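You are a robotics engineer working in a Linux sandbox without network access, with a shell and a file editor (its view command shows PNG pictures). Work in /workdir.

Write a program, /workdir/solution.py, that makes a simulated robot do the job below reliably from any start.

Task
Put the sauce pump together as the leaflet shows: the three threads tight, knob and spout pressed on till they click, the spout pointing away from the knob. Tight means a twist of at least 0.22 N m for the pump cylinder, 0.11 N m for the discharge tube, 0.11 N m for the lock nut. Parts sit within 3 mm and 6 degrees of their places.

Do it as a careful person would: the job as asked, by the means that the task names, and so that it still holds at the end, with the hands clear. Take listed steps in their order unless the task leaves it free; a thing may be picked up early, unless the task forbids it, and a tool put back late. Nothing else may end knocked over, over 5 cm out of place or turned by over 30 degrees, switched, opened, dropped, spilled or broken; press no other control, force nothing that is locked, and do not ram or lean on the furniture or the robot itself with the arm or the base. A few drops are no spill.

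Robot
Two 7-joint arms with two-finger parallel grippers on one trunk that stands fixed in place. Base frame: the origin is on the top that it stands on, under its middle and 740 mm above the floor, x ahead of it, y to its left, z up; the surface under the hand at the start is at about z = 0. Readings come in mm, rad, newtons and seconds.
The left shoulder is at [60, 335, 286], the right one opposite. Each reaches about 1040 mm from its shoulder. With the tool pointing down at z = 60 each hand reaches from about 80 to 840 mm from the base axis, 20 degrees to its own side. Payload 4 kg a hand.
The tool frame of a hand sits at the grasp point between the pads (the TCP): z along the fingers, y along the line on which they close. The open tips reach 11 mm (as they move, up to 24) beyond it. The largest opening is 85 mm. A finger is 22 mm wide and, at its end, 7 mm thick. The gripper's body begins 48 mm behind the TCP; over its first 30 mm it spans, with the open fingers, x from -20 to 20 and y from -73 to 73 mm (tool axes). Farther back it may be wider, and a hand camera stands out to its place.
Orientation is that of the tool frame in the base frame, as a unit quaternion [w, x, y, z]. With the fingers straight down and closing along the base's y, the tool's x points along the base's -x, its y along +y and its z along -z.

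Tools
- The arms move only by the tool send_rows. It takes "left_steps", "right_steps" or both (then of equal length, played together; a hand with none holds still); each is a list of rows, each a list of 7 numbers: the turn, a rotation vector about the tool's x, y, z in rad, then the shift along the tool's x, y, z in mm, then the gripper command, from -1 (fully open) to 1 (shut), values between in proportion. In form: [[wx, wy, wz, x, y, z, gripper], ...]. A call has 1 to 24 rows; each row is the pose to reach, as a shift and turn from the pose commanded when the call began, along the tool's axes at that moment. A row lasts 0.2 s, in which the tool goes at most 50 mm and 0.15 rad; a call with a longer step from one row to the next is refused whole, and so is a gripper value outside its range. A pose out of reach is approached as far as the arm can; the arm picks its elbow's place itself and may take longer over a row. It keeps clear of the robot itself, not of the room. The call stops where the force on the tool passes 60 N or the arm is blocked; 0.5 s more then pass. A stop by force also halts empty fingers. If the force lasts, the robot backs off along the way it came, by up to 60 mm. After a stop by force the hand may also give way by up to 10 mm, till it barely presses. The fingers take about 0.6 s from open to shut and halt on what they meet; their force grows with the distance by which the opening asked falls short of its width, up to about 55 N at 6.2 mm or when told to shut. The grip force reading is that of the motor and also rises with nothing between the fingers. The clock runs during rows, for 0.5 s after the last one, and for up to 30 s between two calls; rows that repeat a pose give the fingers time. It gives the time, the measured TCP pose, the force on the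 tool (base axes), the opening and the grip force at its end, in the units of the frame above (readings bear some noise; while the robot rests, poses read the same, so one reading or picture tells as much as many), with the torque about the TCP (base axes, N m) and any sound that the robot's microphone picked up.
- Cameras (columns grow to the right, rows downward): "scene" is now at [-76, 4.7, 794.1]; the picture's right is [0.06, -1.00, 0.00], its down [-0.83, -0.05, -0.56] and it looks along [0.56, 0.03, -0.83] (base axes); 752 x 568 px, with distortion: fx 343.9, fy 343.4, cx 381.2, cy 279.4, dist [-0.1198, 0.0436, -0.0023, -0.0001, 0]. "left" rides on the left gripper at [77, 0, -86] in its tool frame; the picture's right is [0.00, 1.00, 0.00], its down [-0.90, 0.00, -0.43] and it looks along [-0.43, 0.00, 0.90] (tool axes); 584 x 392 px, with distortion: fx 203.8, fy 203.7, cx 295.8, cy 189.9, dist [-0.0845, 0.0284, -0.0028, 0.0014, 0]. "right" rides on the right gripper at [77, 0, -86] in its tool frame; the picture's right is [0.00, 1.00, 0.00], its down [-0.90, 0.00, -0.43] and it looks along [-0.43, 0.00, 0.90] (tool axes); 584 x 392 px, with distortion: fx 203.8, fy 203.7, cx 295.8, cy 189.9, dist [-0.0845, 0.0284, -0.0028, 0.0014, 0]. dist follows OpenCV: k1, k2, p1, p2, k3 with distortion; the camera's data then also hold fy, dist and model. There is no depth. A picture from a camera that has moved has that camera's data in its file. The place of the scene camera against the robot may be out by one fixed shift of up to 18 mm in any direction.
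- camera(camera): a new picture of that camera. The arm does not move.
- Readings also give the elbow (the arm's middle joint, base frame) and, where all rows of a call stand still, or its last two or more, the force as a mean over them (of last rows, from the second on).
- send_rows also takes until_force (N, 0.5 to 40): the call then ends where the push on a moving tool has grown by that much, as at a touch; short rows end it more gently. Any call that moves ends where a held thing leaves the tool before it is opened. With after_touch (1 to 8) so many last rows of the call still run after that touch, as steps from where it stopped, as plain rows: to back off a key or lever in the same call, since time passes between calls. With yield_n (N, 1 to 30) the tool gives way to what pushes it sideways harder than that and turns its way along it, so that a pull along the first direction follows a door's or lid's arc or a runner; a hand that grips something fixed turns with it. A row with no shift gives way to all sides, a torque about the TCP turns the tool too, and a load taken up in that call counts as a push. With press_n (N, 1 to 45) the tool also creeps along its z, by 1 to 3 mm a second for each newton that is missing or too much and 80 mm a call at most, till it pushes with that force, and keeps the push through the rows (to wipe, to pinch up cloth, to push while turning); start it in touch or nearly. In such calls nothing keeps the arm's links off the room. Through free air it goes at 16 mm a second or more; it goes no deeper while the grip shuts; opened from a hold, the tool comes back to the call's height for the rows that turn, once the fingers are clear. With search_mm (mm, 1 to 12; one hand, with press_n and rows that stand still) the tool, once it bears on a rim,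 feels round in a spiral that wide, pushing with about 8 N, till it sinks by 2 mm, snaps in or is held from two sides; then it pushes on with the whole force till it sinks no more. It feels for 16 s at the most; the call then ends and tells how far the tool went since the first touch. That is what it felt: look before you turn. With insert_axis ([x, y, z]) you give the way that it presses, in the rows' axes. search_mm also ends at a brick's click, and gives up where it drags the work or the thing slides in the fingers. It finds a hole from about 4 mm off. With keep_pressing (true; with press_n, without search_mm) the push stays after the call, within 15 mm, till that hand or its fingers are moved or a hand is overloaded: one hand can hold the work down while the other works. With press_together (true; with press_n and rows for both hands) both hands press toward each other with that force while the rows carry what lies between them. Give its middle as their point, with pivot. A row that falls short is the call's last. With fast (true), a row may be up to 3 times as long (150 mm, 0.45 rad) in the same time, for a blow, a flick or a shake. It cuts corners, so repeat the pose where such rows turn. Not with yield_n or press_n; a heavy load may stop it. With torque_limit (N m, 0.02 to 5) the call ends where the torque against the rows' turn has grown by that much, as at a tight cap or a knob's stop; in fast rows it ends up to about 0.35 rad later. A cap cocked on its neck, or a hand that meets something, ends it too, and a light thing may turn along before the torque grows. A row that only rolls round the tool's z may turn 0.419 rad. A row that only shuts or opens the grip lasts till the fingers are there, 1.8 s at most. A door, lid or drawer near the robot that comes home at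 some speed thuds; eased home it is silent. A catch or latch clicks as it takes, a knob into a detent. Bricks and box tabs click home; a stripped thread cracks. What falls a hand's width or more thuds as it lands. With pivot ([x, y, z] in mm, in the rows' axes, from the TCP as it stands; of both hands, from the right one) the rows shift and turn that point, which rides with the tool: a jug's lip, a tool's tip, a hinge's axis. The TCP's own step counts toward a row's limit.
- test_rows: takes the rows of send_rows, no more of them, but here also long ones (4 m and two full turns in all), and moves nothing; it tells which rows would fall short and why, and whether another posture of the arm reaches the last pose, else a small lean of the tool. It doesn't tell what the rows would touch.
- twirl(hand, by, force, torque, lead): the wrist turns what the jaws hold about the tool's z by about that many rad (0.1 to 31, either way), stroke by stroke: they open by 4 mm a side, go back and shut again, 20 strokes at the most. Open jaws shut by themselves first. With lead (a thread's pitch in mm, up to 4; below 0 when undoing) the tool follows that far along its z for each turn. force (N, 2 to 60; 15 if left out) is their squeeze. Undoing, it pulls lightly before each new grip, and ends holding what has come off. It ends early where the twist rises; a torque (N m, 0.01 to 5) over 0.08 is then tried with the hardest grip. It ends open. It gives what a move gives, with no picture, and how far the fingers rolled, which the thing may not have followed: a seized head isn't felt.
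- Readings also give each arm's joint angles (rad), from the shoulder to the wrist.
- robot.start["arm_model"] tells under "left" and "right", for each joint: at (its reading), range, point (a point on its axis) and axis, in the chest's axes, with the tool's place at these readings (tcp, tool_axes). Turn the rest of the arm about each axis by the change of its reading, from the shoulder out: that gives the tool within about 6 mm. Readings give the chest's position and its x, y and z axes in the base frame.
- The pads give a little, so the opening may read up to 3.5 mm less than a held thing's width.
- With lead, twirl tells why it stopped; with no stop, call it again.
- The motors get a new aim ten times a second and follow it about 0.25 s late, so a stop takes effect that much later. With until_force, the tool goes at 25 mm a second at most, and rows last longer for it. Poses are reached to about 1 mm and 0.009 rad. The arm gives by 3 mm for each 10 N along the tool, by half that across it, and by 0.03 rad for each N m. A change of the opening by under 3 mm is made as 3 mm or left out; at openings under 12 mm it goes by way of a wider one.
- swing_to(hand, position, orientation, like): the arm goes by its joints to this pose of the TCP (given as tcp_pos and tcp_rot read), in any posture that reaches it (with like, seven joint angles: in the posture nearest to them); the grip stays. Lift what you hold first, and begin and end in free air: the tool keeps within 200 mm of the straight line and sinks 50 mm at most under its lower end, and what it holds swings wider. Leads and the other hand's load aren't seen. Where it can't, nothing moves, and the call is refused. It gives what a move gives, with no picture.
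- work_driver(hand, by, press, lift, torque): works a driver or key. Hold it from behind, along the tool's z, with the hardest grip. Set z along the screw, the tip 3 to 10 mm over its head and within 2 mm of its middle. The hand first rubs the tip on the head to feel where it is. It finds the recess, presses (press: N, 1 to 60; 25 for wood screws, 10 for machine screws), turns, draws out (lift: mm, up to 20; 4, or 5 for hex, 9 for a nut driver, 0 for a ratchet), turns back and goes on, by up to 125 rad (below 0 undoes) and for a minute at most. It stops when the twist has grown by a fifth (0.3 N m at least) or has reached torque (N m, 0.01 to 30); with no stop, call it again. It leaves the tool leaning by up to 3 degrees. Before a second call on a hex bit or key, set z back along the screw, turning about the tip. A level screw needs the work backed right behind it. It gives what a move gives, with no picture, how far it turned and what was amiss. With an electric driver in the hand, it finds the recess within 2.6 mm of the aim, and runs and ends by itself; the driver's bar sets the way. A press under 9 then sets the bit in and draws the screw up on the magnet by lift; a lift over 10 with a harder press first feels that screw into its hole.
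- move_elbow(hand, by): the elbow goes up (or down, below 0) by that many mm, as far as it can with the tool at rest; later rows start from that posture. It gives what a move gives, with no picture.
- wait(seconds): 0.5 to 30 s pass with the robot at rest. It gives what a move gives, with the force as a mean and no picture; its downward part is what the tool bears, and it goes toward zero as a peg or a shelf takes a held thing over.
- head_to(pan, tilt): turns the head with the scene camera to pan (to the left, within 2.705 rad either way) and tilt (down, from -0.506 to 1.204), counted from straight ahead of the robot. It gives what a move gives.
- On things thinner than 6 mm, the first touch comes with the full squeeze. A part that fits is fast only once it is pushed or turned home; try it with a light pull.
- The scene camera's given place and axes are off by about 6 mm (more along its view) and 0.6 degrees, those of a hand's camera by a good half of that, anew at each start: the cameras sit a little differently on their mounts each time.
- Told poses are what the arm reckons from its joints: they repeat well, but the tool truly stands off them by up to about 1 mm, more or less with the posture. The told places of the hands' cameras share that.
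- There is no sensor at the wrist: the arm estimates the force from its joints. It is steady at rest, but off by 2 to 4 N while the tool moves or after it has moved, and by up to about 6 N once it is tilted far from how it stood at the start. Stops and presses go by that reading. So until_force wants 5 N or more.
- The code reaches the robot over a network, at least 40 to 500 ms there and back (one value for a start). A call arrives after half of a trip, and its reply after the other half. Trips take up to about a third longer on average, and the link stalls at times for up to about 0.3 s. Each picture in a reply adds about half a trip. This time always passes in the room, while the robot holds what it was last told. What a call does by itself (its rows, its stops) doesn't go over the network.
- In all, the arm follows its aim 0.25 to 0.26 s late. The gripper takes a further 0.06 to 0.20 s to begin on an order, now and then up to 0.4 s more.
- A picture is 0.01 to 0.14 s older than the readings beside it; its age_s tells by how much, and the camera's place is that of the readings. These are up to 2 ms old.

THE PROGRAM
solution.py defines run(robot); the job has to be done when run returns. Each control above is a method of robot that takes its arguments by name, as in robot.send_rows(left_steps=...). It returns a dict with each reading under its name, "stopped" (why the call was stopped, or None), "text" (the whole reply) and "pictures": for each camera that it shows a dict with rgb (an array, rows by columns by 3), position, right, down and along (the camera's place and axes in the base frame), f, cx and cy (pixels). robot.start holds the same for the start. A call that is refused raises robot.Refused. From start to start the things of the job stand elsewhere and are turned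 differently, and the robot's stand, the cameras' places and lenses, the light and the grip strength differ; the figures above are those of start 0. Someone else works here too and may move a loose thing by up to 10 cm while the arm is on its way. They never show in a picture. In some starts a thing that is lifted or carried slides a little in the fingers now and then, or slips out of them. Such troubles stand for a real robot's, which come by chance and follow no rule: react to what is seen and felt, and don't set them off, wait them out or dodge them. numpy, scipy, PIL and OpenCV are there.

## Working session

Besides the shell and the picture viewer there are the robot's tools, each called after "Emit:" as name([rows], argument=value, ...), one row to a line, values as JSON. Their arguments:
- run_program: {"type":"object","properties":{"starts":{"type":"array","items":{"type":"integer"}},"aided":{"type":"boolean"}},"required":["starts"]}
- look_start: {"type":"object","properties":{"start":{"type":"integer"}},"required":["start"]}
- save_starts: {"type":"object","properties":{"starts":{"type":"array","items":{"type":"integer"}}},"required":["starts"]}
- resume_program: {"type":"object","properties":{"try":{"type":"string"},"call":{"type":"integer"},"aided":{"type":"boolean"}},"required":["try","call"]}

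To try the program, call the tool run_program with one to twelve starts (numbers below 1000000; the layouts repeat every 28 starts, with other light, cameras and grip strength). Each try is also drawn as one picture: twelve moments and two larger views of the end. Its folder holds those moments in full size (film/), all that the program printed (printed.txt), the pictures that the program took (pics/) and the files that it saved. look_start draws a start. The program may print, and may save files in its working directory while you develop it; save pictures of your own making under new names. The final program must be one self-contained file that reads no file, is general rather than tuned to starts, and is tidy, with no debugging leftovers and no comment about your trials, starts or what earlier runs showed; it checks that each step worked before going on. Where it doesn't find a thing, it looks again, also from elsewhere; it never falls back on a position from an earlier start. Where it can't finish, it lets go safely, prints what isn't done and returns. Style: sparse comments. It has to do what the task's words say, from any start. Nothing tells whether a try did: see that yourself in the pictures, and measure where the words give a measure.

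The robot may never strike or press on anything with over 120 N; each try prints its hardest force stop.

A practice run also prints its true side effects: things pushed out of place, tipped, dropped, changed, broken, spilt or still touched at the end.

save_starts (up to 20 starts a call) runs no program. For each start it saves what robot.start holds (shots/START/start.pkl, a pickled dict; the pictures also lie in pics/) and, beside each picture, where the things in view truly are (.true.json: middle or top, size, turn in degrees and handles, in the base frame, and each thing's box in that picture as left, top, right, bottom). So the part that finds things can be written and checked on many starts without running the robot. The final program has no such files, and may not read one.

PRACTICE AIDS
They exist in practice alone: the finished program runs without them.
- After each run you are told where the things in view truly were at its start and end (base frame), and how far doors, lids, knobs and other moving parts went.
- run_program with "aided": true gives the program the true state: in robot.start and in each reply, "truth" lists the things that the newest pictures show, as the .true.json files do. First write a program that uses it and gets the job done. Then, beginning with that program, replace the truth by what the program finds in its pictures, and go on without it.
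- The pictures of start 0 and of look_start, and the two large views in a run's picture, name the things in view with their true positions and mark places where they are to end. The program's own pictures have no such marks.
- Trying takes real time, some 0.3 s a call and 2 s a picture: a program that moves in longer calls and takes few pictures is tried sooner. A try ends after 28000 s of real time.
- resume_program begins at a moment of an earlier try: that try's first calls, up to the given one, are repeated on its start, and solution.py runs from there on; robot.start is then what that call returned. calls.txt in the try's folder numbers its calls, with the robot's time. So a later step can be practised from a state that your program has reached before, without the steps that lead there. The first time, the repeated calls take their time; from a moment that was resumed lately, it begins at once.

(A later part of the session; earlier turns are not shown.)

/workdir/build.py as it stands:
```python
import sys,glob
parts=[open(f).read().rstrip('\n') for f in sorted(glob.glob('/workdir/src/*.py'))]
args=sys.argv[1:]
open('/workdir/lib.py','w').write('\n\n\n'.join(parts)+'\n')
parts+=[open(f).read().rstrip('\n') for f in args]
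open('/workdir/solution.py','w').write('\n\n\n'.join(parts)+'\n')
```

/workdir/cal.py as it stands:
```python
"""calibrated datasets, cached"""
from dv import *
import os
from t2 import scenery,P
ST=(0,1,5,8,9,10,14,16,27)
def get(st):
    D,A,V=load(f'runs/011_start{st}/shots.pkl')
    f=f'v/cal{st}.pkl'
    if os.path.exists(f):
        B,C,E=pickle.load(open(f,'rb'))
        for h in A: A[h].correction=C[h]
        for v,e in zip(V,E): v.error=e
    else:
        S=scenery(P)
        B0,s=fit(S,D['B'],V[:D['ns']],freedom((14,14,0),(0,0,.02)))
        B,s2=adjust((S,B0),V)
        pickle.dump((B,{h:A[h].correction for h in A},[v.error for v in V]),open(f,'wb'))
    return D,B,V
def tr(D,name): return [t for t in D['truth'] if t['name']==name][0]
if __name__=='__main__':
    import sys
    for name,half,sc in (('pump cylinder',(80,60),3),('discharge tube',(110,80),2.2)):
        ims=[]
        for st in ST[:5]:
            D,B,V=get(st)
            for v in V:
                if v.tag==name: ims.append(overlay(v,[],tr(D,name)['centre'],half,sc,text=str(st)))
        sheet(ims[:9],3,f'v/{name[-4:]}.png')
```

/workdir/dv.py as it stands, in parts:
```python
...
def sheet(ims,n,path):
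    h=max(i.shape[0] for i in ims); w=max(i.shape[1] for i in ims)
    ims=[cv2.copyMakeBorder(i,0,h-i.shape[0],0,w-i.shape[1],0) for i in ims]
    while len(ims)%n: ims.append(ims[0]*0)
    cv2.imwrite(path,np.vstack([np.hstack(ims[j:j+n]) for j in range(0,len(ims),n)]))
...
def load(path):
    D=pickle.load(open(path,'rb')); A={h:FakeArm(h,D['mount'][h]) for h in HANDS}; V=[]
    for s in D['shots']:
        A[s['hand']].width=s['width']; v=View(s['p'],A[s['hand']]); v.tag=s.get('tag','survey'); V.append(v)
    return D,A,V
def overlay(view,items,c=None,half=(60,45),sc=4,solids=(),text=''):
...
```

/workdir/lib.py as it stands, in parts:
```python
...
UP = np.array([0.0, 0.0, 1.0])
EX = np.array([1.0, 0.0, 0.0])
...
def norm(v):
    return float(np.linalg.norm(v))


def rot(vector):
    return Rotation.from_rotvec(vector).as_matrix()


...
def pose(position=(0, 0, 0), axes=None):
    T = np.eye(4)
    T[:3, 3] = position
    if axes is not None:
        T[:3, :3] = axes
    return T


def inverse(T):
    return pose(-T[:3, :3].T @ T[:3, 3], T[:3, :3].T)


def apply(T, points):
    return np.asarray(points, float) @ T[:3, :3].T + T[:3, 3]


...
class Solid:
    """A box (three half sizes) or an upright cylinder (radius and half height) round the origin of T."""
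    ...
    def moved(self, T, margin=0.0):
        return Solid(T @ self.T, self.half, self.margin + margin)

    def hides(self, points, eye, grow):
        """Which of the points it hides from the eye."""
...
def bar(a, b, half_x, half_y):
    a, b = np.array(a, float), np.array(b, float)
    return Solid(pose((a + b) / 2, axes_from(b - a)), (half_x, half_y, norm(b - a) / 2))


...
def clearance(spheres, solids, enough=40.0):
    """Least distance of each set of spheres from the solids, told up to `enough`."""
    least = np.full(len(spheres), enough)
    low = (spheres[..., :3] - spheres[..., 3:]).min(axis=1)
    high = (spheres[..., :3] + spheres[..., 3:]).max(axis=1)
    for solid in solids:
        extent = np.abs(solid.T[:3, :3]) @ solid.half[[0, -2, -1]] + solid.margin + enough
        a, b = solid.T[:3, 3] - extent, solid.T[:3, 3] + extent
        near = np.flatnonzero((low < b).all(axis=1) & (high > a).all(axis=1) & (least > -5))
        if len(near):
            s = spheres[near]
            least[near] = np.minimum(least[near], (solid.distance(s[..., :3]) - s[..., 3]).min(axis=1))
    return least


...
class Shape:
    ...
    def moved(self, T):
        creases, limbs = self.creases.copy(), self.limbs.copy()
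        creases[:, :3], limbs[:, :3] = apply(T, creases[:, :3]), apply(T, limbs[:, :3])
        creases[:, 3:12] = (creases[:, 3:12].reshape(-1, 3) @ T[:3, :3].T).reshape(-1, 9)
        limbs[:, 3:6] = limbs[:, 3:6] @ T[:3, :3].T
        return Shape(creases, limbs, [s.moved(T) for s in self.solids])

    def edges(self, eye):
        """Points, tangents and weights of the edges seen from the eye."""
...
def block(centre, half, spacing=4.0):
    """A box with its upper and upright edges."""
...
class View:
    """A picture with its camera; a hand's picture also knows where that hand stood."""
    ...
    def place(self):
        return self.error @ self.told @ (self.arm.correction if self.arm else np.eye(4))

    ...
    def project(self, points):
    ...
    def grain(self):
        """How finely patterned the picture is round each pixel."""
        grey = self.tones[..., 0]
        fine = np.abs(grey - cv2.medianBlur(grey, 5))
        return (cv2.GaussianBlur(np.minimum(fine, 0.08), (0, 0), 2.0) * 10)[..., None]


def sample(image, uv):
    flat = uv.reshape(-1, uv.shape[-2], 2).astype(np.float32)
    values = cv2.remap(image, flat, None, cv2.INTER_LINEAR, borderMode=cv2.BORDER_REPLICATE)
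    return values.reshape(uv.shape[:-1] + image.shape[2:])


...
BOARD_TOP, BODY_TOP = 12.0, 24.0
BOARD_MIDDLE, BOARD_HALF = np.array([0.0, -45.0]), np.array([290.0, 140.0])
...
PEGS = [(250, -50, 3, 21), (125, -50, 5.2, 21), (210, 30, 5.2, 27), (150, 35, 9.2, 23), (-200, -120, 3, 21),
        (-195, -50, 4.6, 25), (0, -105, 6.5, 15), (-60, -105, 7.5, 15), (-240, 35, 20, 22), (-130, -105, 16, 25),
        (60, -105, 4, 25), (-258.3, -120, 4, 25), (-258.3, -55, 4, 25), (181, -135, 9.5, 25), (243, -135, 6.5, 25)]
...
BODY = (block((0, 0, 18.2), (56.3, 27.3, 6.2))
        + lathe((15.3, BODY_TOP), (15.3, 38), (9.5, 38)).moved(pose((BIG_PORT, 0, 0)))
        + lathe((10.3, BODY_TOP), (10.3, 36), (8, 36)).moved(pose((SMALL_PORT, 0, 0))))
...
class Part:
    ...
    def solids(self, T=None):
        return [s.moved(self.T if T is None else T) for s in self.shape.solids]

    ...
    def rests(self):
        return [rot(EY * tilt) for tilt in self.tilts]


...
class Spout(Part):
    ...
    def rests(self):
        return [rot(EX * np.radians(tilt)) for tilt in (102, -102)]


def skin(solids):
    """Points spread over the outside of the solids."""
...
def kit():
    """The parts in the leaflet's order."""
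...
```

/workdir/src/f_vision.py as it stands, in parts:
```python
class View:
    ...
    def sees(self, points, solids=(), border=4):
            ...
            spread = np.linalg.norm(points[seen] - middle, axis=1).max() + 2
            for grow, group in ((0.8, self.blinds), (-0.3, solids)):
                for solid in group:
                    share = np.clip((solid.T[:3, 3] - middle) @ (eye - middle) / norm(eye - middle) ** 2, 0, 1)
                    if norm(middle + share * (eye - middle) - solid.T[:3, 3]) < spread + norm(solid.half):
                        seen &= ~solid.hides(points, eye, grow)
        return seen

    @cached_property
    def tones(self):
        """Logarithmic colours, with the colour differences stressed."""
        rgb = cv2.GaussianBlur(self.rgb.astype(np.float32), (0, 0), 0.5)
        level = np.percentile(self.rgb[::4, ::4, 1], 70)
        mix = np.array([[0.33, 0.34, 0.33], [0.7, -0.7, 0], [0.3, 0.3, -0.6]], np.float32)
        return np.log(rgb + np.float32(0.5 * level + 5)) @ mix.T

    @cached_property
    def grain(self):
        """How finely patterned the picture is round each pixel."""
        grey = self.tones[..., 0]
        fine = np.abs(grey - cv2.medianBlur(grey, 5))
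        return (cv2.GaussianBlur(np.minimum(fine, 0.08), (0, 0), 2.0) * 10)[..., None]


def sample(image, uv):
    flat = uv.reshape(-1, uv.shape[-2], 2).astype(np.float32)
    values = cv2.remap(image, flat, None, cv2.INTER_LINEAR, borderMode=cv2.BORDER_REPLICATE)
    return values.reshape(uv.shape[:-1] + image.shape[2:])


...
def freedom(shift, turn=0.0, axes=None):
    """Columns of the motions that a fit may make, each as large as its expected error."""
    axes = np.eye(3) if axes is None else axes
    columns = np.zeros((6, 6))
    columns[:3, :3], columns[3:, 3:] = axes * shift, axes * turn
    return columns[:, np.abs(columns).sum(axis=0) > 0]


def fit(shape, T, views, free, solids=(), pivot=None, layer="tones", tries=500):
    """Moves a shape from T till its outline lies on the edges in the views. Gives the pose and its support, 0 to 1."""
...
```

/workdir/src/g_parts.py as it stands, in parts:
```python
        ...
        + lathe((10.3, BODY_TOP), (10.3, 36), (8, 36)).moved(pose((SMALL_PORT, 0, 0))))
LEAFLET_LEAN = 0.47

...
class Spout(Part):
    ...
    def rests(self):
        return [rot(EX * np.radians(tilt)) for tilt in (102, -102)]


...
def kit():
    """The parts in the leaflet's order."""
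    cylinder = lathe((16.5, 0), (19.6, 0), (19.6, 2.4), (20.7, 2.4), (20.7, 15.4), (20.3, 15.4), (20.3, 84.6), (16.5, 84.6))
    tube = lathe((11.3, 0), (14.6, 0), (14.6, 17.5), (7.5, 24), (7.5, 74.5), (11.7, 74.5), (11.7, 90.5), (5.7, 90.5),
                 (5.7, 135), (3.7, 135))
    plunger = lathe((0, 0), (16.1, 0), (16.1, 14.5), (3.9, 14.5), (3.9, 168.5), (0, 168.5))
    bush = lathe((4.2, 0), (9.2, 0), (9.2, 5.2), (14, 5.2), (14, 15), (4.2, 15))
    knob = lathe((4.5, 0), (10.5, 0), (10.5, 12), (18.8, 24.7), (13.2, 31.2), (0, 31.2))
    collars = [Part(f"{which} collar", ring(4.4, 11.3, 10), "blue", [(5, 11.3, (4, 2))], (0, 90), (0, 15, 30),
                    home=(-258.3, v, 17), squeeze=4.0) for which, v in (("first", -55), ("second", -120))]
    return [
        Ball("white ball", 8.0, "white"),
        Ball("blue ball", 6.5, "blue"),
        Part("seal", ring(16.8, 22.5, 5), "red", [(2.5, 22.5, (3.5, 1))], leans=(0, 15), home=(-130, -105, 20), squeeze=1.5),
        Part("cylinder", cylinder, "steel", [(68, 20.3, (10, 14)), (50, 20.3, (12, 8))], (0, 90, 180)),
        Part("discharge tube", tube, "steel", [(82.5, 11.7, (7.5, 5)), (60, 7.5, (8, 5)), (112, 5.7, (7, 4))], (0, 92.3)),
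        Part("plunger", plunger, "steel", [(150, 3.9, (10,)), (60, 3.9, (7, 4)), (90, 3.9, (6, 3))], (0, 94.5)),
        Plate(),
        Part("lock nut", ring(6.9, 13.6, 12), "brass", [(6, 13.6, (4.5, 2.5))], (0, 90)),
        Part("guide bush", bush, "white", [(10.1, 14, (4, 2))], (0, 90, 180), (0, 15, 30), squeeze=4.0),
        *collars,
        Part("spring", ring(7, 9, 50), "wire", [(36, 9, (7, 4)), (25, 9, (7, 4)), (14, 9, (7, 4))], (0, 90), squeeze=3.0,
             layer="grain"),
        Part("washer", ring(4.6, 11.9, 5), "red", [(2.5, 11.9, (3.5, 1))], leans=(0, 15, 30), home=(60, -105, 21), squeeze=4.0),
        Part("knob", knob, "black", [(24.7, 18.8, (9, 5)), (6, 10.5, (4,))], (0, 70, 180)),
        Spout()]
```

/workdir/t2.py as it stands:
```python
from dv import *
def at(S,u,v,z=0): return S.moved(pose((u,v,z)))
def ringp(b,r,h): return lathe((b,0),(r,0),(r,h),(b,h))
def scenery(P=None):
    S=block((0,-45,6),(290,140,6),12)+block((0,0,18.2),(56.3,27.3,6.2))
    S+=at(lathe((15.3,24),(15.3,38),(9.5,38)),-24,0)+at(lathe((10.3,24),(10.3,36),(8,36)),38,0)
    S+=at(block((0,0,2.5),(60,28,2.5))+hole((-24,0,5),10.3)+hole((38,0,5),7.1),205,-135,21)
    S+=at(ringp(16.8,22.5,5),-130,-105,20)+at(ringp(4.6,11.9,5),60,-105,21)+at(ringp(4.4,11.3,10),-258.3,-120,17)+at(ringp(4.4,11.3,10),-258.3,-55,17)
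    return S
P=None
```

```bash
cd /workdir && cat > src/h_search.py <<'EOF'
COLOURS = ("red", "blue", "white", "black", "steel", "brass", "wire")


def ramp(x, low, high):
    return np.clip((x - low) / (high - low), 0, 1)


def colours(view):
    """How well each pixel suits each of the COLOURS."""
    r, g, b = np.moveaxis(view.rgb.astype(np.float32) + 6, 2, 0)
    small = cv2.resize(view.rgb, None, fx=0.25, fy=0.25, interpolation=cv2.INTER_AREA)
    around = cv2.resize(cv2.medianBlur(small, 25), r.shape[::-1]).astype(np.float32) + 6
    level = np.maximum(around.max(axis=2), 0.8 * np.percentile(small.max(axis=2), 70))
    top = np.maximum(np.maximum(r, g), b)
    pale = ramp(np.minimum(np.minimum(r, g), b) / top, 0.45, 0.65)
    return np.stack([
        ramp(r / g, 1.7, 2.2) * ramp(b / g, 0.5, 0.75),
        ramp(b / r, 1.35, 1.8),
        pale * ramp(b / around[..., 2], 1.02, 1.25) * ramp(top / level, 0.7, 0.95),
        ramp(top / level, 0.85, 0.55) * ramp(b / top, 0.35, 0.6) * ramp(r / top, 0.45, 0.6),
        pale,
        np.maximum(ramp(b / r, 0.72, 0.55) * ramp(g / r, 0.45, 0.6), 0.8 * ramp(top, 225, 250)),
        ramp(view.grain[..., 0], 0.1, 0.3) * ramp(cv2.blur(b, (5, 5)) / cv2.blur(top, (5, 5)), 0.3, 0.5)], 2)


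def open_pixels(view, solids):
    """1 where the picture shows the table or what lies on it, 0 where the hand or one of the solids is in the way."""
    rows, columns = view.rgb.shape[:2]
    uv = np.stack(np.meshgrid(np.arange(1, columns, 3.0), np.arange(1, rows, 3.0)), 2)
    rays = cv2.undistortPoints(((uv - view.centre) / view.focal).reshape(-1, 1, 2), np.eye(3), view.dist)[:, 0]
    rays, eye = np.column_stack([rays, np.ones(len(rays))]) @ view.place[:3, :3].T, view.eye
    ground = eye + rays * (eye[2] / np.maximum(-rays[:, 2:], 0.2))
    free = rays[:, 2] < -0.2
    for solid in view.blinds + list(solids):
        free[free] = ~solid.hides(ground[free], eye, 2.5)
    return cv2.resize(free.reshape(uv.shape[:2]).astype(np.float32), (columns, rows))


def core(part):
    """Points just under a part's surface."""
    shrunk = [Solid(s.T, np.maximum(s.half + s.margin - 3, 0.45 * (s.half + s.margin))) for s in part.shape.solids]
    return thinned(skin(shrunk), 24)


def thinned(items, count):
    return items[np.random.default_rng(0).permutation(len(items))[:count]]


def resting(part, axes, place):
    """The part's pose with its middle over the place and its lowest point at the place's height."""
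    lowest = (part.skin @ axes.T)[:, 2].min() if not isinstance(part, Ball) else (axes @ part.middle)[2] - part.size
    return pose(place - (axes @ part.middle) * (1, 1, 0) - lowest * UP, axes)


class Search:
    """Edges and colours of several views, gathered on level planes, in which outlines are tried everywhere."""

    CELL, STEP, LEVELS, BINS, RIM = 2.0, 6.0, 11, 8, 46

    def __init__(self, views, board, known, low, high):
        self.board = board
        self.grid = np.stack(np.meshgrid(*[np.arange(a, b, self.CELL) for a, b in zip(low, high)], [0.0]), -1)[:, :, 0]
        rows, columns = self.grid.shape[:2]
        rims = [bar((*(BOARD_MIDDLE + BOARD_HALF * a), 8), (*(BOARD_MIDDLE + BOARD_HALF * b), 8), 0.5, 4).moved(board)
                for a, b in (((1, 1), (1, -1)), ((1, -1), (-1, -1)), ((-1, -1), (-1, 1)), ((-1, 1), (1, 1)))]
        layers = [(v, open_pixels(v, known + rims), np.uint8(255 * colours(v))) for v in views]
        self.edges = np.zeros((self.LEVELS, self.BINS, rows + 2 * self.RIM, columns + 2 * self.RIM), np.int8)
        self.colours = np.zeros((self.LEVELS, len(COLOURS)) + self.edges.shape[2:], np.int8)
        inner = np.s_[self.RIM:-self.RIM, self.RIM:-self.RIM]
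        for level in range(self.LEVELS):
            points = apply(board, self.grid + UP * level * self.STEP).astype(np.float32)
            total = sum(self.contribution(points, *layer) for layer in layers)
            mean = total[..., 1:] / (total[..., :1] + 0.02)
            for k in range(self.BINS):
                angle = 2 * np.pi * k / self.BINS
                along = cv2.GaussianBlur(mean[..., 0] * np.cos(angle) + mean[..., 1] * np.sin(angle), (0, 0), 0.6)
                self.edges[level, k][inner] = 100 * np.clip(along, -0.15, 0.6)
            self.colours[level][(slice(None), *inner)] = np.moveaxis(mean[..., 2:], 2, 0) * (100 / 255)

    def contribution(self, points, view, free, tints):
        coarse = points[::4, ::4]
        way = view.eye - coarse
        far = np.linalg.norm(way, axis=2)
        wide = np.stack(np.meshgrid(np.arange(points.shape[1]) / 4, np.arange(points.shape[0]) / 4), 2).astype(np.float32)
        spread = cv2.remap(np.dstack([view.project(coarse), (way[..., 2] / far) ** 4 * (250 / far) ** 2]).astype(np.float32),
                           wide, None, cv2.INTER_LINEAR, borderMode=cv2.BORDER_REPLICATE)
        uv = np.ascontiguousarray(spread[..., :2])
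        weight = cv2.erode(cv2.remap(free, uv, None, cv2.INTER_LINEAR), np.ones((3, 3))) * spread[..., 2]
        tones = sample(view.tones, uv)
        gx, gy = (cv2.Sobel(tones, cv2.CV_32F, *d, scale=0.125) for d in ((1, 0), (0, 1)))
        scale = 1 / ((gx * gx + gy * gy).sum(2) + 0.035**2)
        found = [np.ones_like(weight), (gy * gy - gx * gx).sum(2) * scale, -2 * (gx * gy).sum(2) * scale]
        return np.dstack(found + [cv2.remap(tints, uv, None, cv2.INTER_NEAREST)]) * weight[..., None]

    def mean(self, maps, points, kinds):
        rows, columns = self.grid.shape[:2]
        total = np.zeros((rows, columns), np.int16)
        cells = np.round(points / (self.CELL, self.CELL, self.STEP)).astype(int) + (self.RIM, self.RIM, 0)
        for (x, y, level), kind in zip(cells, kinds):
            total += maps[min(level, self.LEVELS - 1), kind, y:y + rows, x:x + columns]
        return total * np.float32(0.01 / len(points))

    def proposals(self, part, count):
        """The likeliest poses of the part, apart from one another."""
        outside = (np.abs(self.grid[..., :2] - BOARD_MIDDLE) - BOARD_HALF).max(axis=2)
        surfaces = [(BOARD_TOP, outside < 0.5 * part.size), (0.0, outside > -0.5 * part.size)]
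        inner, found = core(part), []
        for rest in part.rests():
            base = resting(part, rest, np.zeros(3))
            points, tangents, _ = part.shape.moved(base).edges(UP * 3000)
            keep = thinned(np.flatnonzero(points[:, 2] < 54), 70)
            points, slopes = points[keep], np.arctan2(tangents[keep, 1], tangents[keep, 0])
            inside = apply(base, inner)
            inside = inside[inside[:, 2] < (20 if base[2, 2] * part.height > 100 else 54)]
            turns = 1 if part.round and abs(rest[2, 2]) > 0.99 else int(1.3 * part.size) + 4
            best, poses, which = np.zeros(outside.shape, np.float32), [], np.zeros(outside.shape, np.int16)
            for yaw in np.linspace(0, 2 * np.pi, turns, endpoint=False):
                bins = np.round((slopes + yaw) * self.BINS / np.pi).astype(int) % self.BINS
                for height, allowed in surfaces:
                    T = pose(UP * height, rot(UP * yaw))
                    tint = self.mean(self.colours, apply(T, inside), [COLOURS.index(part.colour)] * len(inside))
                    outline = self.mean(self.edges, apply(T, points), bins)
                    score = (0.3 * tint**2 if part.colour == "wire" else (outline + 0.03) * (0.1 + tint)) * allowed
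                    which[score > best] = len(poses)
                    best = np.maximum(best, score)
                    poses.append(T @ base)
            peaks = np.argwhere((best == cv2.dilate(best, np.ones((7, 7)))) & (best > 0.02))
            found += [(best[y, x], self.board @ pose(self.grid[y, x]) @ poses[which[y, x]]) for y, x in peaks]
        return sorted(found, key=lambda f: -f[0])[:count]
EOF
python3 build.py && cat > t6.py <<'EOF'
from cal import *
import time,sys
np.set_printoptions(suppress=True,precision=2,linewidth=200)
NAMES={'white ball':'large valve ball','blue ball':'small valve ball','seal':'cylinder seal','cylinder':'pump cylinder','discharge tube':'discharge tube','plunger':'plunger','bridge plate':'bridge plate','lock nut':'lock nut','guide bush':'guide bush','spring':'return spring','washer':'spring washer','knob':'pump knob','spout':'pump spout'}
def known(D,B,K):
    S=[s.moved(B) for s in BODY.solids]+[Solid(B@pose((u,v,z/2)),(r,z/2)) for u,v,r,z in PEGS]
    for p in K:
        if p.home: S+=p.solids(B@pose(p.home))
    lf=[t for t in D['truth'] if 'leaflet' in t['name']]
    if lf: S.append(Solid(pose(lf[0]['centre'],rot(UP*np.radians(lf[0]['yaw']))@rot(EX*-.47)),(215,8,155)))
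    return S
if __name__=='__main__':
  for st in map(int,sys.argv[1:]):
    D,B,V=get(st); V=V[:D['ns']]; K=kit(); t=time.time()
    S=Search(V,B,known(D,B,K),(-440,-290),(420,250)); t1=time.time()-t
    out=[]
    for p in K:
        if p.home: continue
        c=np.array(tr(D,NAMES[p.name])['centre'])
        P=S.proposals(p,12); d=[norm(apply(T,p.middle)-c) for s,T in P]
        k=[i for i,x in enumerate(d) if x<9]
        o=[s for (s,T),x in zip(P,d) if x>=p.size]
        out.append(f"{p.name[:7]} "+(f"#{k[0]} {P[k[0]][0]:.2f}" if k else f"MISS({min(d,default=0):.0f})")+f"/{max(o,default=0):.2f}")
    print(st,round(t1,1),round(time.time()-t,1),' | '.join(out),flush=True)
    e=np.abs(S.edges[4]).max(0)[46:-46,46:-46]; 
    sheet([cv2.cvtColor(np.uint8(e*4.),cv2.COLOR_GRAY2BGR)]+[cv2.cvtColor(np.uint8(S.colours[3,k][46:-46,46:-46]*2.5),cv2.COLOR_GRAY2BGR) for k in range(7)],3,f'v/s{st}.png')
EOF
export OMP_NUM_THREADS=1; (python3 t6.py 0 1 5 8 > v/o1.txt 2>&1 &); python3 t6.py 9 10 14 16 27; cat v/o1.txt
```

```text
Traceback (most recent call last):
  File "/workdir/t6.py", line 20, in <module>
    P=S.proposals(p,12); d=[norm(apply(T,p.middle)-c) for s,T in P]
  File "/workdir/lib.py", line 1046, in proposals
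    outline = self.mean(self.edges, apply(T, points), bins)
  File "/workdir/lib.py", line 1025, in mean
    return total * np.float32(0.01 / len(points))
                              ~~~~~^~~~~~~~~~~~~
ZeroDivisionError: float division by zeroTraceback (most recent call last):
  File "/workdir/t6.py", line 20, in <module>
    P=S.proposals(p,12); d=[norm(apply(T,p.middle)-c) for s,T in P]
  File "/workdir/lib.py", line 1046, in proposals
    outline = self.mean(self.edges, apply(T, points), bins)
  File "/workdir/lib.py", line 1025, in mean
    return total * np.float32(0.01 / len(points))
                              ~~~~~^~~~~~~~~~~~~
ZeroDivisionError: float division by zero
```

```bash
cd /workdir && python3 - <<'EOF'
s=open('src/h_search.py').read()
s=s.replace("""            points, tangents, _ = part.shape.moved(base).edges(UP * 3000)
""","""            shape = part.shape.moved(base)
            points, tangents, _ = shape.edges(UP * 3000)
            if (points[:, 2] < 54).sum() < 12:
                points, tangents = shape.creases[:, :3], shape.creases[:, 3:6]
""")
open('src/h_search.py','w').write(s)
EOF
python3 build.py; export OMP_NUM_THREADS=1; (python3 t6.py 0 1 5 8 > v/o1.txt 2>&1 &); python3 t6.py 9 10 14 16 27; cat v/o1.txt
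```

```text
9 2.5 4.0 white b #0 0.65/0.36 | blue ba #0 0.48/0.06 | cylinde #0 0.49/0.41 | dischar #3 0.40/0.69 | plunger MISS(255)/0.67 | lock nu #0 0.60/0.44 | guide b #0 0.61/0.47 | spring #0 0.27/0.23 | knob #0 0.62/0.17 | spout #0 0.45/0.11
10 2.1 3.7 white b #0 0.62/0.35 | blue ba #0 0.46/0.06 | cylinde #2 0.35/0.65 | dischar #5 0.39/0.67 | plunger #0 0.65/0.54 | lock nu #0 0.59/0.41 | guide b #0 0.61/0.49 | spring #0 0.26/0.23 | knob #0 0.56/0.20 | spout #0 0.46/0.10
14 2.4 4.0 white b #0 0.59/0.38 | blue ba #0 0.47/0.05 | cylinde #0 0.48/0.40 | dischar #3 0.42/0.61 | plunger #0 0.65/0.64 | lock nu #0 0.43/0.42 | guide b #0 0.59/0.46 | spring #0 0.25/0.20 | knob #0 0.68/0.15 | spout #2 0.16/0.13
0 2.2 3.9 white b #0 0.62/0.41 | blue ba #0 0.53/0.06 | cylinde #0 0.50/0.45 | dischar #3 0.43/0.63 | plunger #2 0.52/0.66 | lock nu #0 0.50/0.42 | guide b #0 0.62/0.47 | spring #0 0.29/0.26 | knob #0 0.64/0.22 | spout #2 0.16/0.15
1 2.2 3.7 white b #1 0.33/0.41 | blue ba #0 0.43/0.06 | cylinde #0 0.46/0.38 | dischar #6 0.32/0.66 | plunger #0 0.63/0.63 | lock nu #0 0.65/0.43 | guide b #0 0.58/0.45 | spring #0 0.29/0.22 | knob #0 0.65/0.22 | spout #0 0.43/0.11
5 2.1 3.9 white b #0 0.60/0.40 | blue ba #0 0.48/0.06 | cylinde #0 0.49/0.39 | dischar #3 0.41/0.62 | plunger #2 0.59/0.63 | lock nu #0 0.45/0.44 | guide b #0 0.61/0.46 | spring #0 0.28/0.25 | knob #0 0.65/0.20 | spout #0 0.44/0.10
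Traceback (most recent call last):
  File "/workdir/t6.py", line 19, in <module>
    c=np.array(tr(D,NAMES[p.name])['centre'])
               ~~^^^^^^^^^^^^^^^^^
  File "/workdir/cal.py", line 19, in tr
    def tr(D,name): return [t for t in D['truth'] if t['name']==name][0]
                           ~~~~~~~~~~~~~~~~~~~~~~~~~~~~~~~~~~~~~~~~~~^^^
IndexError: list index out of rangeTraceback (most recent call last):
  File "/workdir/t6.py", line 19, in <module>
    c=np.array(tr(D,NAMES[p.name])['centre'])
               ~~^^^^^^^^^^^^^^^^^
  File "/workdir/cal.py", line 19, in tr
    def tr(D,name): return [t for t in D['truth'] if t['name']==name][0]
                           ~~~~~~~~~~~~~~~~~~~~~~~~~~~~~~~~~~~~~~~~~~^^^
IndexError: list index out of range
```

View /workdir/v/s14.png

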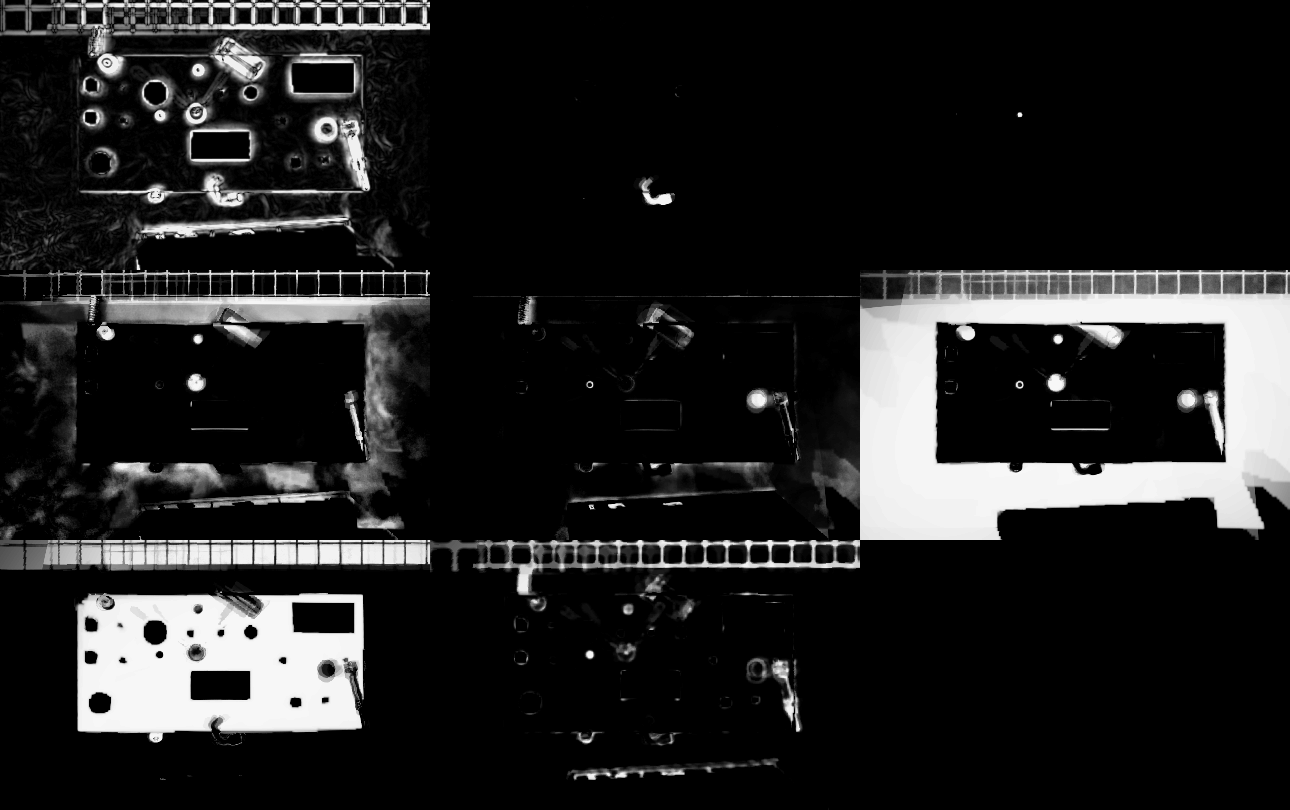

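```bash
cd /workdir && cat > t7.py <<'EOF'
from cal import *
def leaf():
    return block((0,0,148.5),(210,1.5,148.5),15).moved(pose((0,-95,1),rot(EX*-.47)))+block((0,0,1),(210,96,1),15)
ims=[]
for st in (0,5,27):
    D,B,V=get(st); t=tr(D,'sauce pump leaflet'); T=pose((*t['centre'][:2],0),rot(UP*np.radians(t['yaw'])))
    s=pickle.load(open(f'shots/{st}/start.pkl','rb')); sv=View(s['pictures']['scene'])
    ims+=[overlay(sv,[(leaf(),T)],(400,-100,0),(190,127),1.23),overlay(V[0],[(leaf(),T)],sc=.8),overlay(V[6],[(leaf(),T)],sc=.8)]
sheet(ims,3,'v/a.png')
import json
TT=json.load(open('truths.json'))
for k,L in TT.items():
    bp=[t for t in L if t['name']=='bridge plate'][0]; B=pose((*bp['centre'][:2],0),rot(UP*np.radians(135)))@pose((-205,135,0))
    for t in L:
        if 'leaflet' in t['name']: print(k,apply(inverse(B),t['centre'])[:2].round(),t['yaw']-135,B[:2,3].round(),end=' | ')
EOF
python3 t7.py
```

```text
0 [-84. 269.] -4.0 [484. -10.] | 1 [ 75. 272.] 1.0 [484. -10.] | 2 [ 31. 265.] 6.0 [519. -45.] | 3 [-21. 274.] -6.0 [484. -10.] | 4 [-26. 269.] 6.0 [448.  25.] | 5 [ 44. 252.] -4.0 [484. -10.] | 8 [-30. 266.] 5.0 [484. -10.] | 9 [103. 254.] 3.0 [484. -81.] | 10 [-98. 258.] 3.0 [484. -10.] | 11 [ -9. 293.] -9.0 [504. -10.] | 12 [ 83. 257.] 0.0 [484. -81.] | 13 [ 52. 268.] 4.0 [484. -10.] | 14 [ 54. 264.] -3.0 [519. -45.] | 15 [ 27. 260.] -5.0 [484. -10.] | 16 [-28. 252.] 3.0 [519. -46.] | 18 [-52. 270.] 6.0 [413.  61.] | 19 [ 22. 281.] -7.0 [484. -10.] | 20 [-85. 260.] -5.0 [484. -10.] | 22 [ 20. 276.] -7.0 [448. -45.] | 23 [ 32. 281.] 2.0 [484. -10.] | 24 [ 57. 266.] 5.0 [484. -10.] | 25 [-115.  255.] 5.0 [519. -45.] | 27 [-57. 269.] 15.0 [448.  25.] | 6 [-31. 245.] 4.0 [413. -81.] | 
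```

View /workdir/v/a.png

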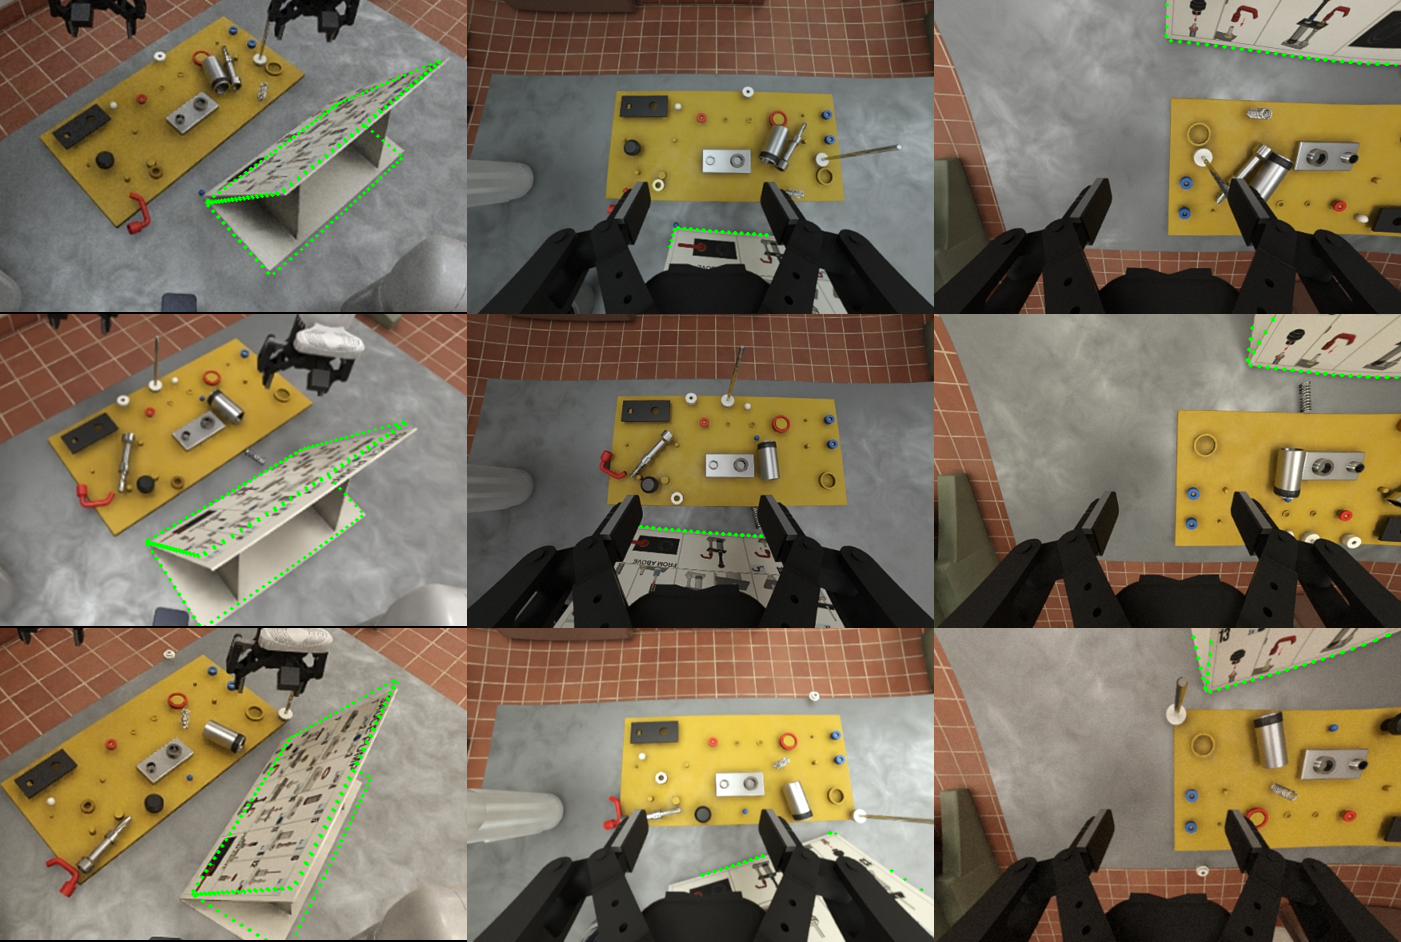

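```bash
cd /workdir && python3 - <<'EOF'
s=open('src/h_search.py').read()
a=s.index('COLOURS = '); b=s.index('def open_pixels')
col=s[a:b]; s=s[b:]
s=s.replace("""        layers = [(v, open_pixels(v, known + rims), np.uint8(255 * colours(v))) for v in views]
""","""        layers = [(v, open_pixels(v, v.blinds + known), open_pixels(v, rims)) for v in views]
""")
s=s.replace("for solid in view.blinds + list(solids):","for solid in solids:").replace("0 where the hand or one of the solids","0 where one of the solids")
s=s.replace("""            mean = total[..., 1:] / (total[..., :1] + 0.02)
""","""            mean = total[..., 1:3] / (total[..., :1] + 0.02)
""")
s=s.replace("np.moveaxis(mean[..., 2:], 2, 0) * (100 / 255)","np.moveaxis(total[..., 4:] / (total[..., 3:4] + 0.02), 2, 0) / 2.55")
s=s.replace("def contribution(self, points, view, free, tints):","def contribution(self, points, view, free, off_rims):")
s=s.replace("""        found = [np.ones_like(weight), (gy * gy - gx * gx).sum(2) * scale, -2 * (gx * gy).sum(2) * scale]
        return np.dstack(found + [cv2.remap(tints, uv, None, cv2.INTER_NEAREST)]) * weight[..., None]
""","""        ones, trust = np.ones_like(weight), sample(off_rims, uv)
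        found = [trust, (gy * gy - gx * gx).sum(2) * scale * trust, -2 * (gx * gy).sum(2) * scale * trust]
        return np.dstack(found + [ones, cv2.remap(view.colours, uv, None, cv2.INTER_NEAREST)]) * weight[..., None]
""")
s=s.replace('''"""The likeliest poses of the part, apart from one another."""''','''"""The likeliest few poses of the part for each way that it can rest."""''')
s=s.replace("""            found += [(best[y, x], self.board @ pose(self.grid[y, x]) @ poses[which[y, x]]) for y, x in peaks]
        return sorted(found, key=lambda f: -f[0])[:count]
""","""            peaks = sorted(map(tuple, peaks), key=lambda at: -best[at])[:count]
            found += [(best[at], self.board @ pose(self.grid[at]) @ poses[which[at]]) for at in peaks]
        top = max((score for score, _ in found), default=0)
        return [T for score, T in found if score > 0.3 * top]
""")
s+='''

def tint(part, T, views, solids):
    """How far the pictures show the part's colour where it would be."""
    points, seen = apply(T, core(part)), []
    for view in views:
        uv = view.project(points[view.sees(points, solids)]).round().astype(int)
        seen += list(view.colours[uv[:, 1], uv[:, 0], COLOURS.index(part.colour)])
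    return float(np.sum(seen)) / 255 / (len(seen) + 1)


def nearest_views(views, point, solids, count):
    seeing = [v for v in views if v.sees(point[None], solids, 12)[0]]
    return sorted(seeing, key=lambda v: norm(v.eye - point))[:count]


def settle_on(part, T, views, solids, spread):
    """Fits a resting part near T to the views. Gives its pose and how much it looks like the part, 0 to 1."""
    views = nearest_views(views, apply(T, part.middle), solids, 4)
    shift = (spread, spread, min(spread, 3.0))
    if isinstance(part, Ball):
        free = freedom(shift)
    elif not part.round:
        free = freedom(shift, spread * 0.035)
    else:
        flat = abs(T[2, 2]) > 0.99 and part.height > 0.8 * part.size
        turn = spread * (0.012 if flat else min(0.06, 2.0 / part.size))
        free = np.hstack([freedom(shift), freedom(0, (turn, turn, 0), T[:3, :3])])
    T, support = fit(part.shape, T, views, free, solids, layer=part.layer)
    return T, support * (0.25 + 0.75 * tint(part, T, views, solids))
'''
open('src/h_search.py','w').write(s)
v=open('src/f_vision.py').read()
v='''COLOURS = ("red", "blue", "white", "black", "steel", "brass", "wire")


def ramp(x, low, high):
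    return np.clip((x - low) / (high - low), 0, 1)


'''+v.replace('''

def sample(image, uv):''','''
    @cached_property
    def colours(self):
        """How well each pixel suits each of the COLOURS, 0 to 255."""
        r, g, b = np.moveaxis(self.rgb.astype(np.float32) + 6, 2, 0)
        small = cv2.resize(self.rgb, None, fx=0.25, fy=0.25, interpolation=cv2.INTER_AREA)
        around = cv2.resize(cv2.medianBlur(small, 25), r.shape[::-1]).astype(np.float32) + 6
        level = np.maximum(around.max(axis=2), 0.8 * np.percentile(small.max(axis=2), 70))
        top = np.maximum(np.maximum(r, g), b)
        pale = ramp(np.minimum(np.minimum(r, g), b) / top, 0.45, 0.65)
        return np.dstack([np.uint8(255 * suits) for suits in (
            ramp(r / g, 1.7, 2.2) * ramp(b / g, 0.5, 0.75),
            ramp(b / r, 1.35, 1.8),
            pale * ramp(b / around[..., 2], 1.02, 1.25) * ramp(top / level, 0.7, 0.95),
            ramp(top / level, 0.85, 0.55) * ramp(b / top, 0.35, 0.6) * ramp(r / top, 0.45, 0.6),
            pale,
            np.maximum(ramp(b / r, 0.72, 0.55) * ramp(g / r, 0.45, 0.6), 0.8 * ramp(top, 225, 250)),
            ramp(self.grain[..., 0], 0.1, 0.3) * ramp(cv2.blur(b, (5, 5)) / cv2.blur(top, (5, 5)), 0.3, 0.5))])


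def sample(image, uv):''')
open('src/f_vision.py','w').write(v)
p=open('src/g_parts.py').read()
p=p.replace('[(6, 13.6, (4.5, 2.5))], (0, 90))','[(6, 13.6, (4.5, 2.5))], (0, 45, 90))').replace('(0, 90, 180), (0, 15, 30), squeeze=4.0),','(0, 45, 90, 135, 180), (0, 15, 30), squeeze=4.0),')
p=p.replace("(0, 92.3))","(0, 92.3, 84))").replace("for tilt in (102, -102)]","for tilt in (102, -102, 80, -80)]")
p=p.replace("LEAFLET_LEAN = 0.47","LEAFLET = (block((0, 0, 148.5), (210, 1.5, 148.5), 15).moved(pose((0, -95, 1), rot(-0.47 * EX)))\n           + block((0, 0, 1), (210, 96, 1), 15))")
open('src/g_parts.py','w').write(p)
t=open('t6.py').read()
a=t.index("    lf=[t for"); b=t.index("    return S")
t=t[:a]+"""    lf=[t for t in D['truth'] if 'leaflet' in t['name']]
    if lf: S+=[s.moved(pose((*lf[0]['centre'][:2],0),rot(UP*np.radians(lf[0]['yaw'])))) for s in LEAFLET.solids]
"""+t[b:]
a=t.index("    S=Search(")
t=t[:a]+"""    N=known(D,B,K); S=Search(V,B,N,(-440,-290),(420,250)); t1=time.time()-t
    out=[]; ims=[]
    for p in K:
        if p.home: continue
        c=[np.array(x['centre']) for x in D['truth'] if x['name']==NAMES[p.name]]
        R=sorted([settle_on(p,T,V,N,3.5) for T in S.proposals(p,4)],key=lambda r:-r[1])
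        if not c: c=[apply(R[0][0],p.middle)]
        c=c[0]; d=[norm(apply(T,p.middle)-c) for T,s in R]
        k=[i for i,x in enumerate(d) if x<7]
        o=[(s,apply(inverse(B),apply(T,p.middle))[:2].round(),T[2,2]) for (T,s),x in zip(R,d) if x>=7]+[(0,0,0)]
        out.append(f"{p.name[:7]} "+(f"{R[k[0]][1]:.2f} d{d[k[0]]:.0f} t{np.degrees(np.arccos(R[k[0]][0][2,2])):.0f}" if k else f"MISS({min(d,default=0):.0f})")+f" /{o[0][0]:.2f}"+(f"{o[0][1]}{o[0][2]:.1f}" if not k or o[0][0]>.8*R[k[0]][1] else ''))
    print(st,round(t1,1),round(time.time()-t,1),' | '.join(out),flush=True)
"""
open('t6.py','w').write(t)
EOF
python3 build.py; export OMP_NUM_THREADS=1; (python3 t6.py 0 1 5 8 > v/o1.txt 2>&1 &); python3 t6.py 9 10 14 16 27; cat v/o1.txt
```

```text
9 2.8 7.8 white b 0.71 d2 t0 /0.31 | blue ba 0.53 d1 t0 /0.00 | cylinde 0.52 d1 t89 /0.30 | dischar 0.35 d1 t93 /0.25 | plunger MISS(100) /0.35[-50.  90.]-0.1 | lock nu 0.56 d1 t1 /0.34 | guide b 0.57 d2 t12 /0.39 | spring 0.24 d1 t1 /0.15 | knob 0.63 d1 t0 /0.35 | spout 0.60 d1 t102 /0.13
10 2.1 7.1 white b 0.74 d2 t0 /0.26 | blue ba 0.55 d1 t0 /0.00 | cylinde 0.47 d2 t90 /0.34 | dischar 0.44 d1 t92 /0.32 | plunger 0.38 d1 t0 /0.23 | lock nu 0.63 d1 t0 /0.35 | guide b 0.68 d1 t0 /0.36 | spring 0.38 d1 t90 /0.21 | knob 0.60 d1 t179 /0.33 | spout 0.64 d1 t103 /0.00
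14 2.4 8.2 white b 0.75 d1 t0 /0.36 | blue ba 0.59 d2 t0 /0.00 | cylinde 0.57 d1 t89 /0.23 | dischar 0.46 d1 t92 /0.31 | plunger 0.38 d1 t0 /0.28 | lock nu 0.63 d2 t45 /0.33 | guide b 0.70 d2 t1 /0.36 | spring 0.41 d1 t89 /0.23 | knob 0.63 d1 t0 /0.43 | spout MISS(9) /0.32[ 8. 86.]-0.2
16 2.3 7.6 white b 0.71 d1 t0 /0.32 | blue ba 0.56 d0 t0 /0.00 | cylinde 0.64 d1 t91 /0.39 | dischar 0.47 d1 t93 /0.30 | plunger 0.33 d2 t0 /0.22 | lock nu 0.37 d3 t49 /0.30 | guide b MISS(11) /0.44[ -27. -150.]1.0 | spring 0.40 d1 t2 /0.17 | knob 0.67 d2 t0 /0.40 | spout 0.70 d2 t102 /0.00
27 2.3 7.9 white b 0.75 d2 t0 /0.39 | blue ba 0.44 d2 t0 /0.00 | cylinde 0.47 d1 t90 /0.25 | dischar 0.38 d1 t92 /0.25 | plunger 0.38 d2 t0 /0.31[233.  76.]-0.1 | lock nu 0.53 d1 t1 /0.33 | guide b 0.52 d3 t178 /0.32 | spring 0.33 d2 t1 /0.13 | knob 0.60 d2 t1 /0.40 | spout 0.47 d1 t74 /0.25
0 2.4 7.6 white b 0.74 d2 t0 /0.36 | blue ba 0.68 d0 t0 /0.00 | cylinde 0.59 d1 t90 /0.30 | dischar 0.41 d2 t92 /0.20 | plunger 0.40 d1 t0 /0.34[ 102. -234.]0.0 | lock nu 0.55 d1 t3 /0.32 | guide b 0.67 d1 t6 /0.40 | spring 0.39 d1 t1 /0.18 | knob 0.65 d0 t0 /0.38 | spout 0.21 d6 t75 /0.25[247.  95.]-0.2
1 2.1 7.2 white b 0.48 d1 t0 /0.37 | blue ba 0.48 d1 t0 /0.00 | cylinde 0.57 d1 t90 /0.40 | dischar 0.43 d2 t83 /0.27 | plunger 0.29 d1 t0 /0.27[ 191. -244.]-0.2 | lock nu 0.64 d1 t0 /0.23 | guide b 0.66 d1 t1 /0.39 | spring 0.42 d2 t91 /0.13 | knob 0.62 d1 t0 /0.26 | spout 0.61 d2 t100 /0.22
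5 2.1 7.5 white b 0.75 d1 t0 /0.28 | blue ba 0.49 d1 t0 /0.00 | cylinde 0.63 d1 t90 /0.34 | dischar 0.45 d2 t93 /0.27 | plunger 0.41 d1 t0 /0.33[ 153. -244.]-0.0 | lock nu 0.69 d1 t1 /0.23 | guide b 0.71 d1 t0 /0.39 | spring 0.47 d2 t90 /0.23 | knob 0.66 d2 t0 /0.36 | spout 0.64 d2 t98 /0.24
8 2.0 7.2 white b 0.59 d3 t0 /0.29 | blue ba 0.50 d0 t0 /0.00 | cylinde 0.60 d2 t89 /0.30 | dischar 0.39 d3 t85 /0.23 | plunger 0.39 d2 t1 /0.34[ 110. -243.]-0.0 | lock nu 0.68 d1 t1 /0.24 | guide b 0.64 d2 t1 /0.32 | spring 0.35 d1 t1 /0.15 | knob 0.61 d2 t178 /0.53[356. -56.]0.7 | spout 0.62 d1 t102 /0.00
```

```bash
cd /workdir && python3 - <<'EOF'
import json,numpy as np
from lib import *
TT=json.load(open('truths.json'))
P=[]
for k,L in TT.items():
    bp=[t for t in L if t['name']=='bridge plate'][0]; B=pose((*bp['centre'][:2],0),rot(UP*np.radians(135)))@pose((-205,135,0))
    for t in L:
        u,v=apply(inverse(B),t['centre'])[:2].round()
        if 'leaflet' not in t['name'] and (abs(u)>300 or v>125 or v<-205): print(k,t['name'].split()[-1],int(u),int(v),t['centre'][:2],t['tilt'],end=' | ')
EOF
python3 - <<'EOF'
import sys; sys.path.insert(0,'/workdir')
import os; os.chdir('/workdir')
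from cal import *
D,B,V=get(9)
sheet([overlay(v,[],sc=.8) for v in V[:10] if 1][1:],3,'v/a.png')
EOF
```

```text
0 ball 116 151 [296.0, -35.0] 115 | 1 spring 52 -213 [599.0, 177.0] 90 | 2 tube 66 133 [379.0, -93.0] 92 | 7 ball 305 -168 [372.0, 359.0] 0 | 8 knob 352 -54 [274.0, 277.0] 180 | 9 plunger -393 64 [717.0, -404.0] 94 | 10 spring -257 -216 [819.0, -39.0] 90 | 10 knob 252 167 [188.0, 50.0] 180 | 13 plunger -288 198 [548.0, -354.0] 94 | 14 spring -259 -216 [855.0, -76.0] 90 | 16 bush -313 -86 [802.0, -207.0] 90 | 19 bush -305 38 [673.0, -253.0] 90 | 24 plunger -397 -186 [897.0, -160.0] 94 | 27 bush -227 -242 [780.0, 35.0] 180 | 27 spout 303 59 [192.0, 197.0] 76 | 
```

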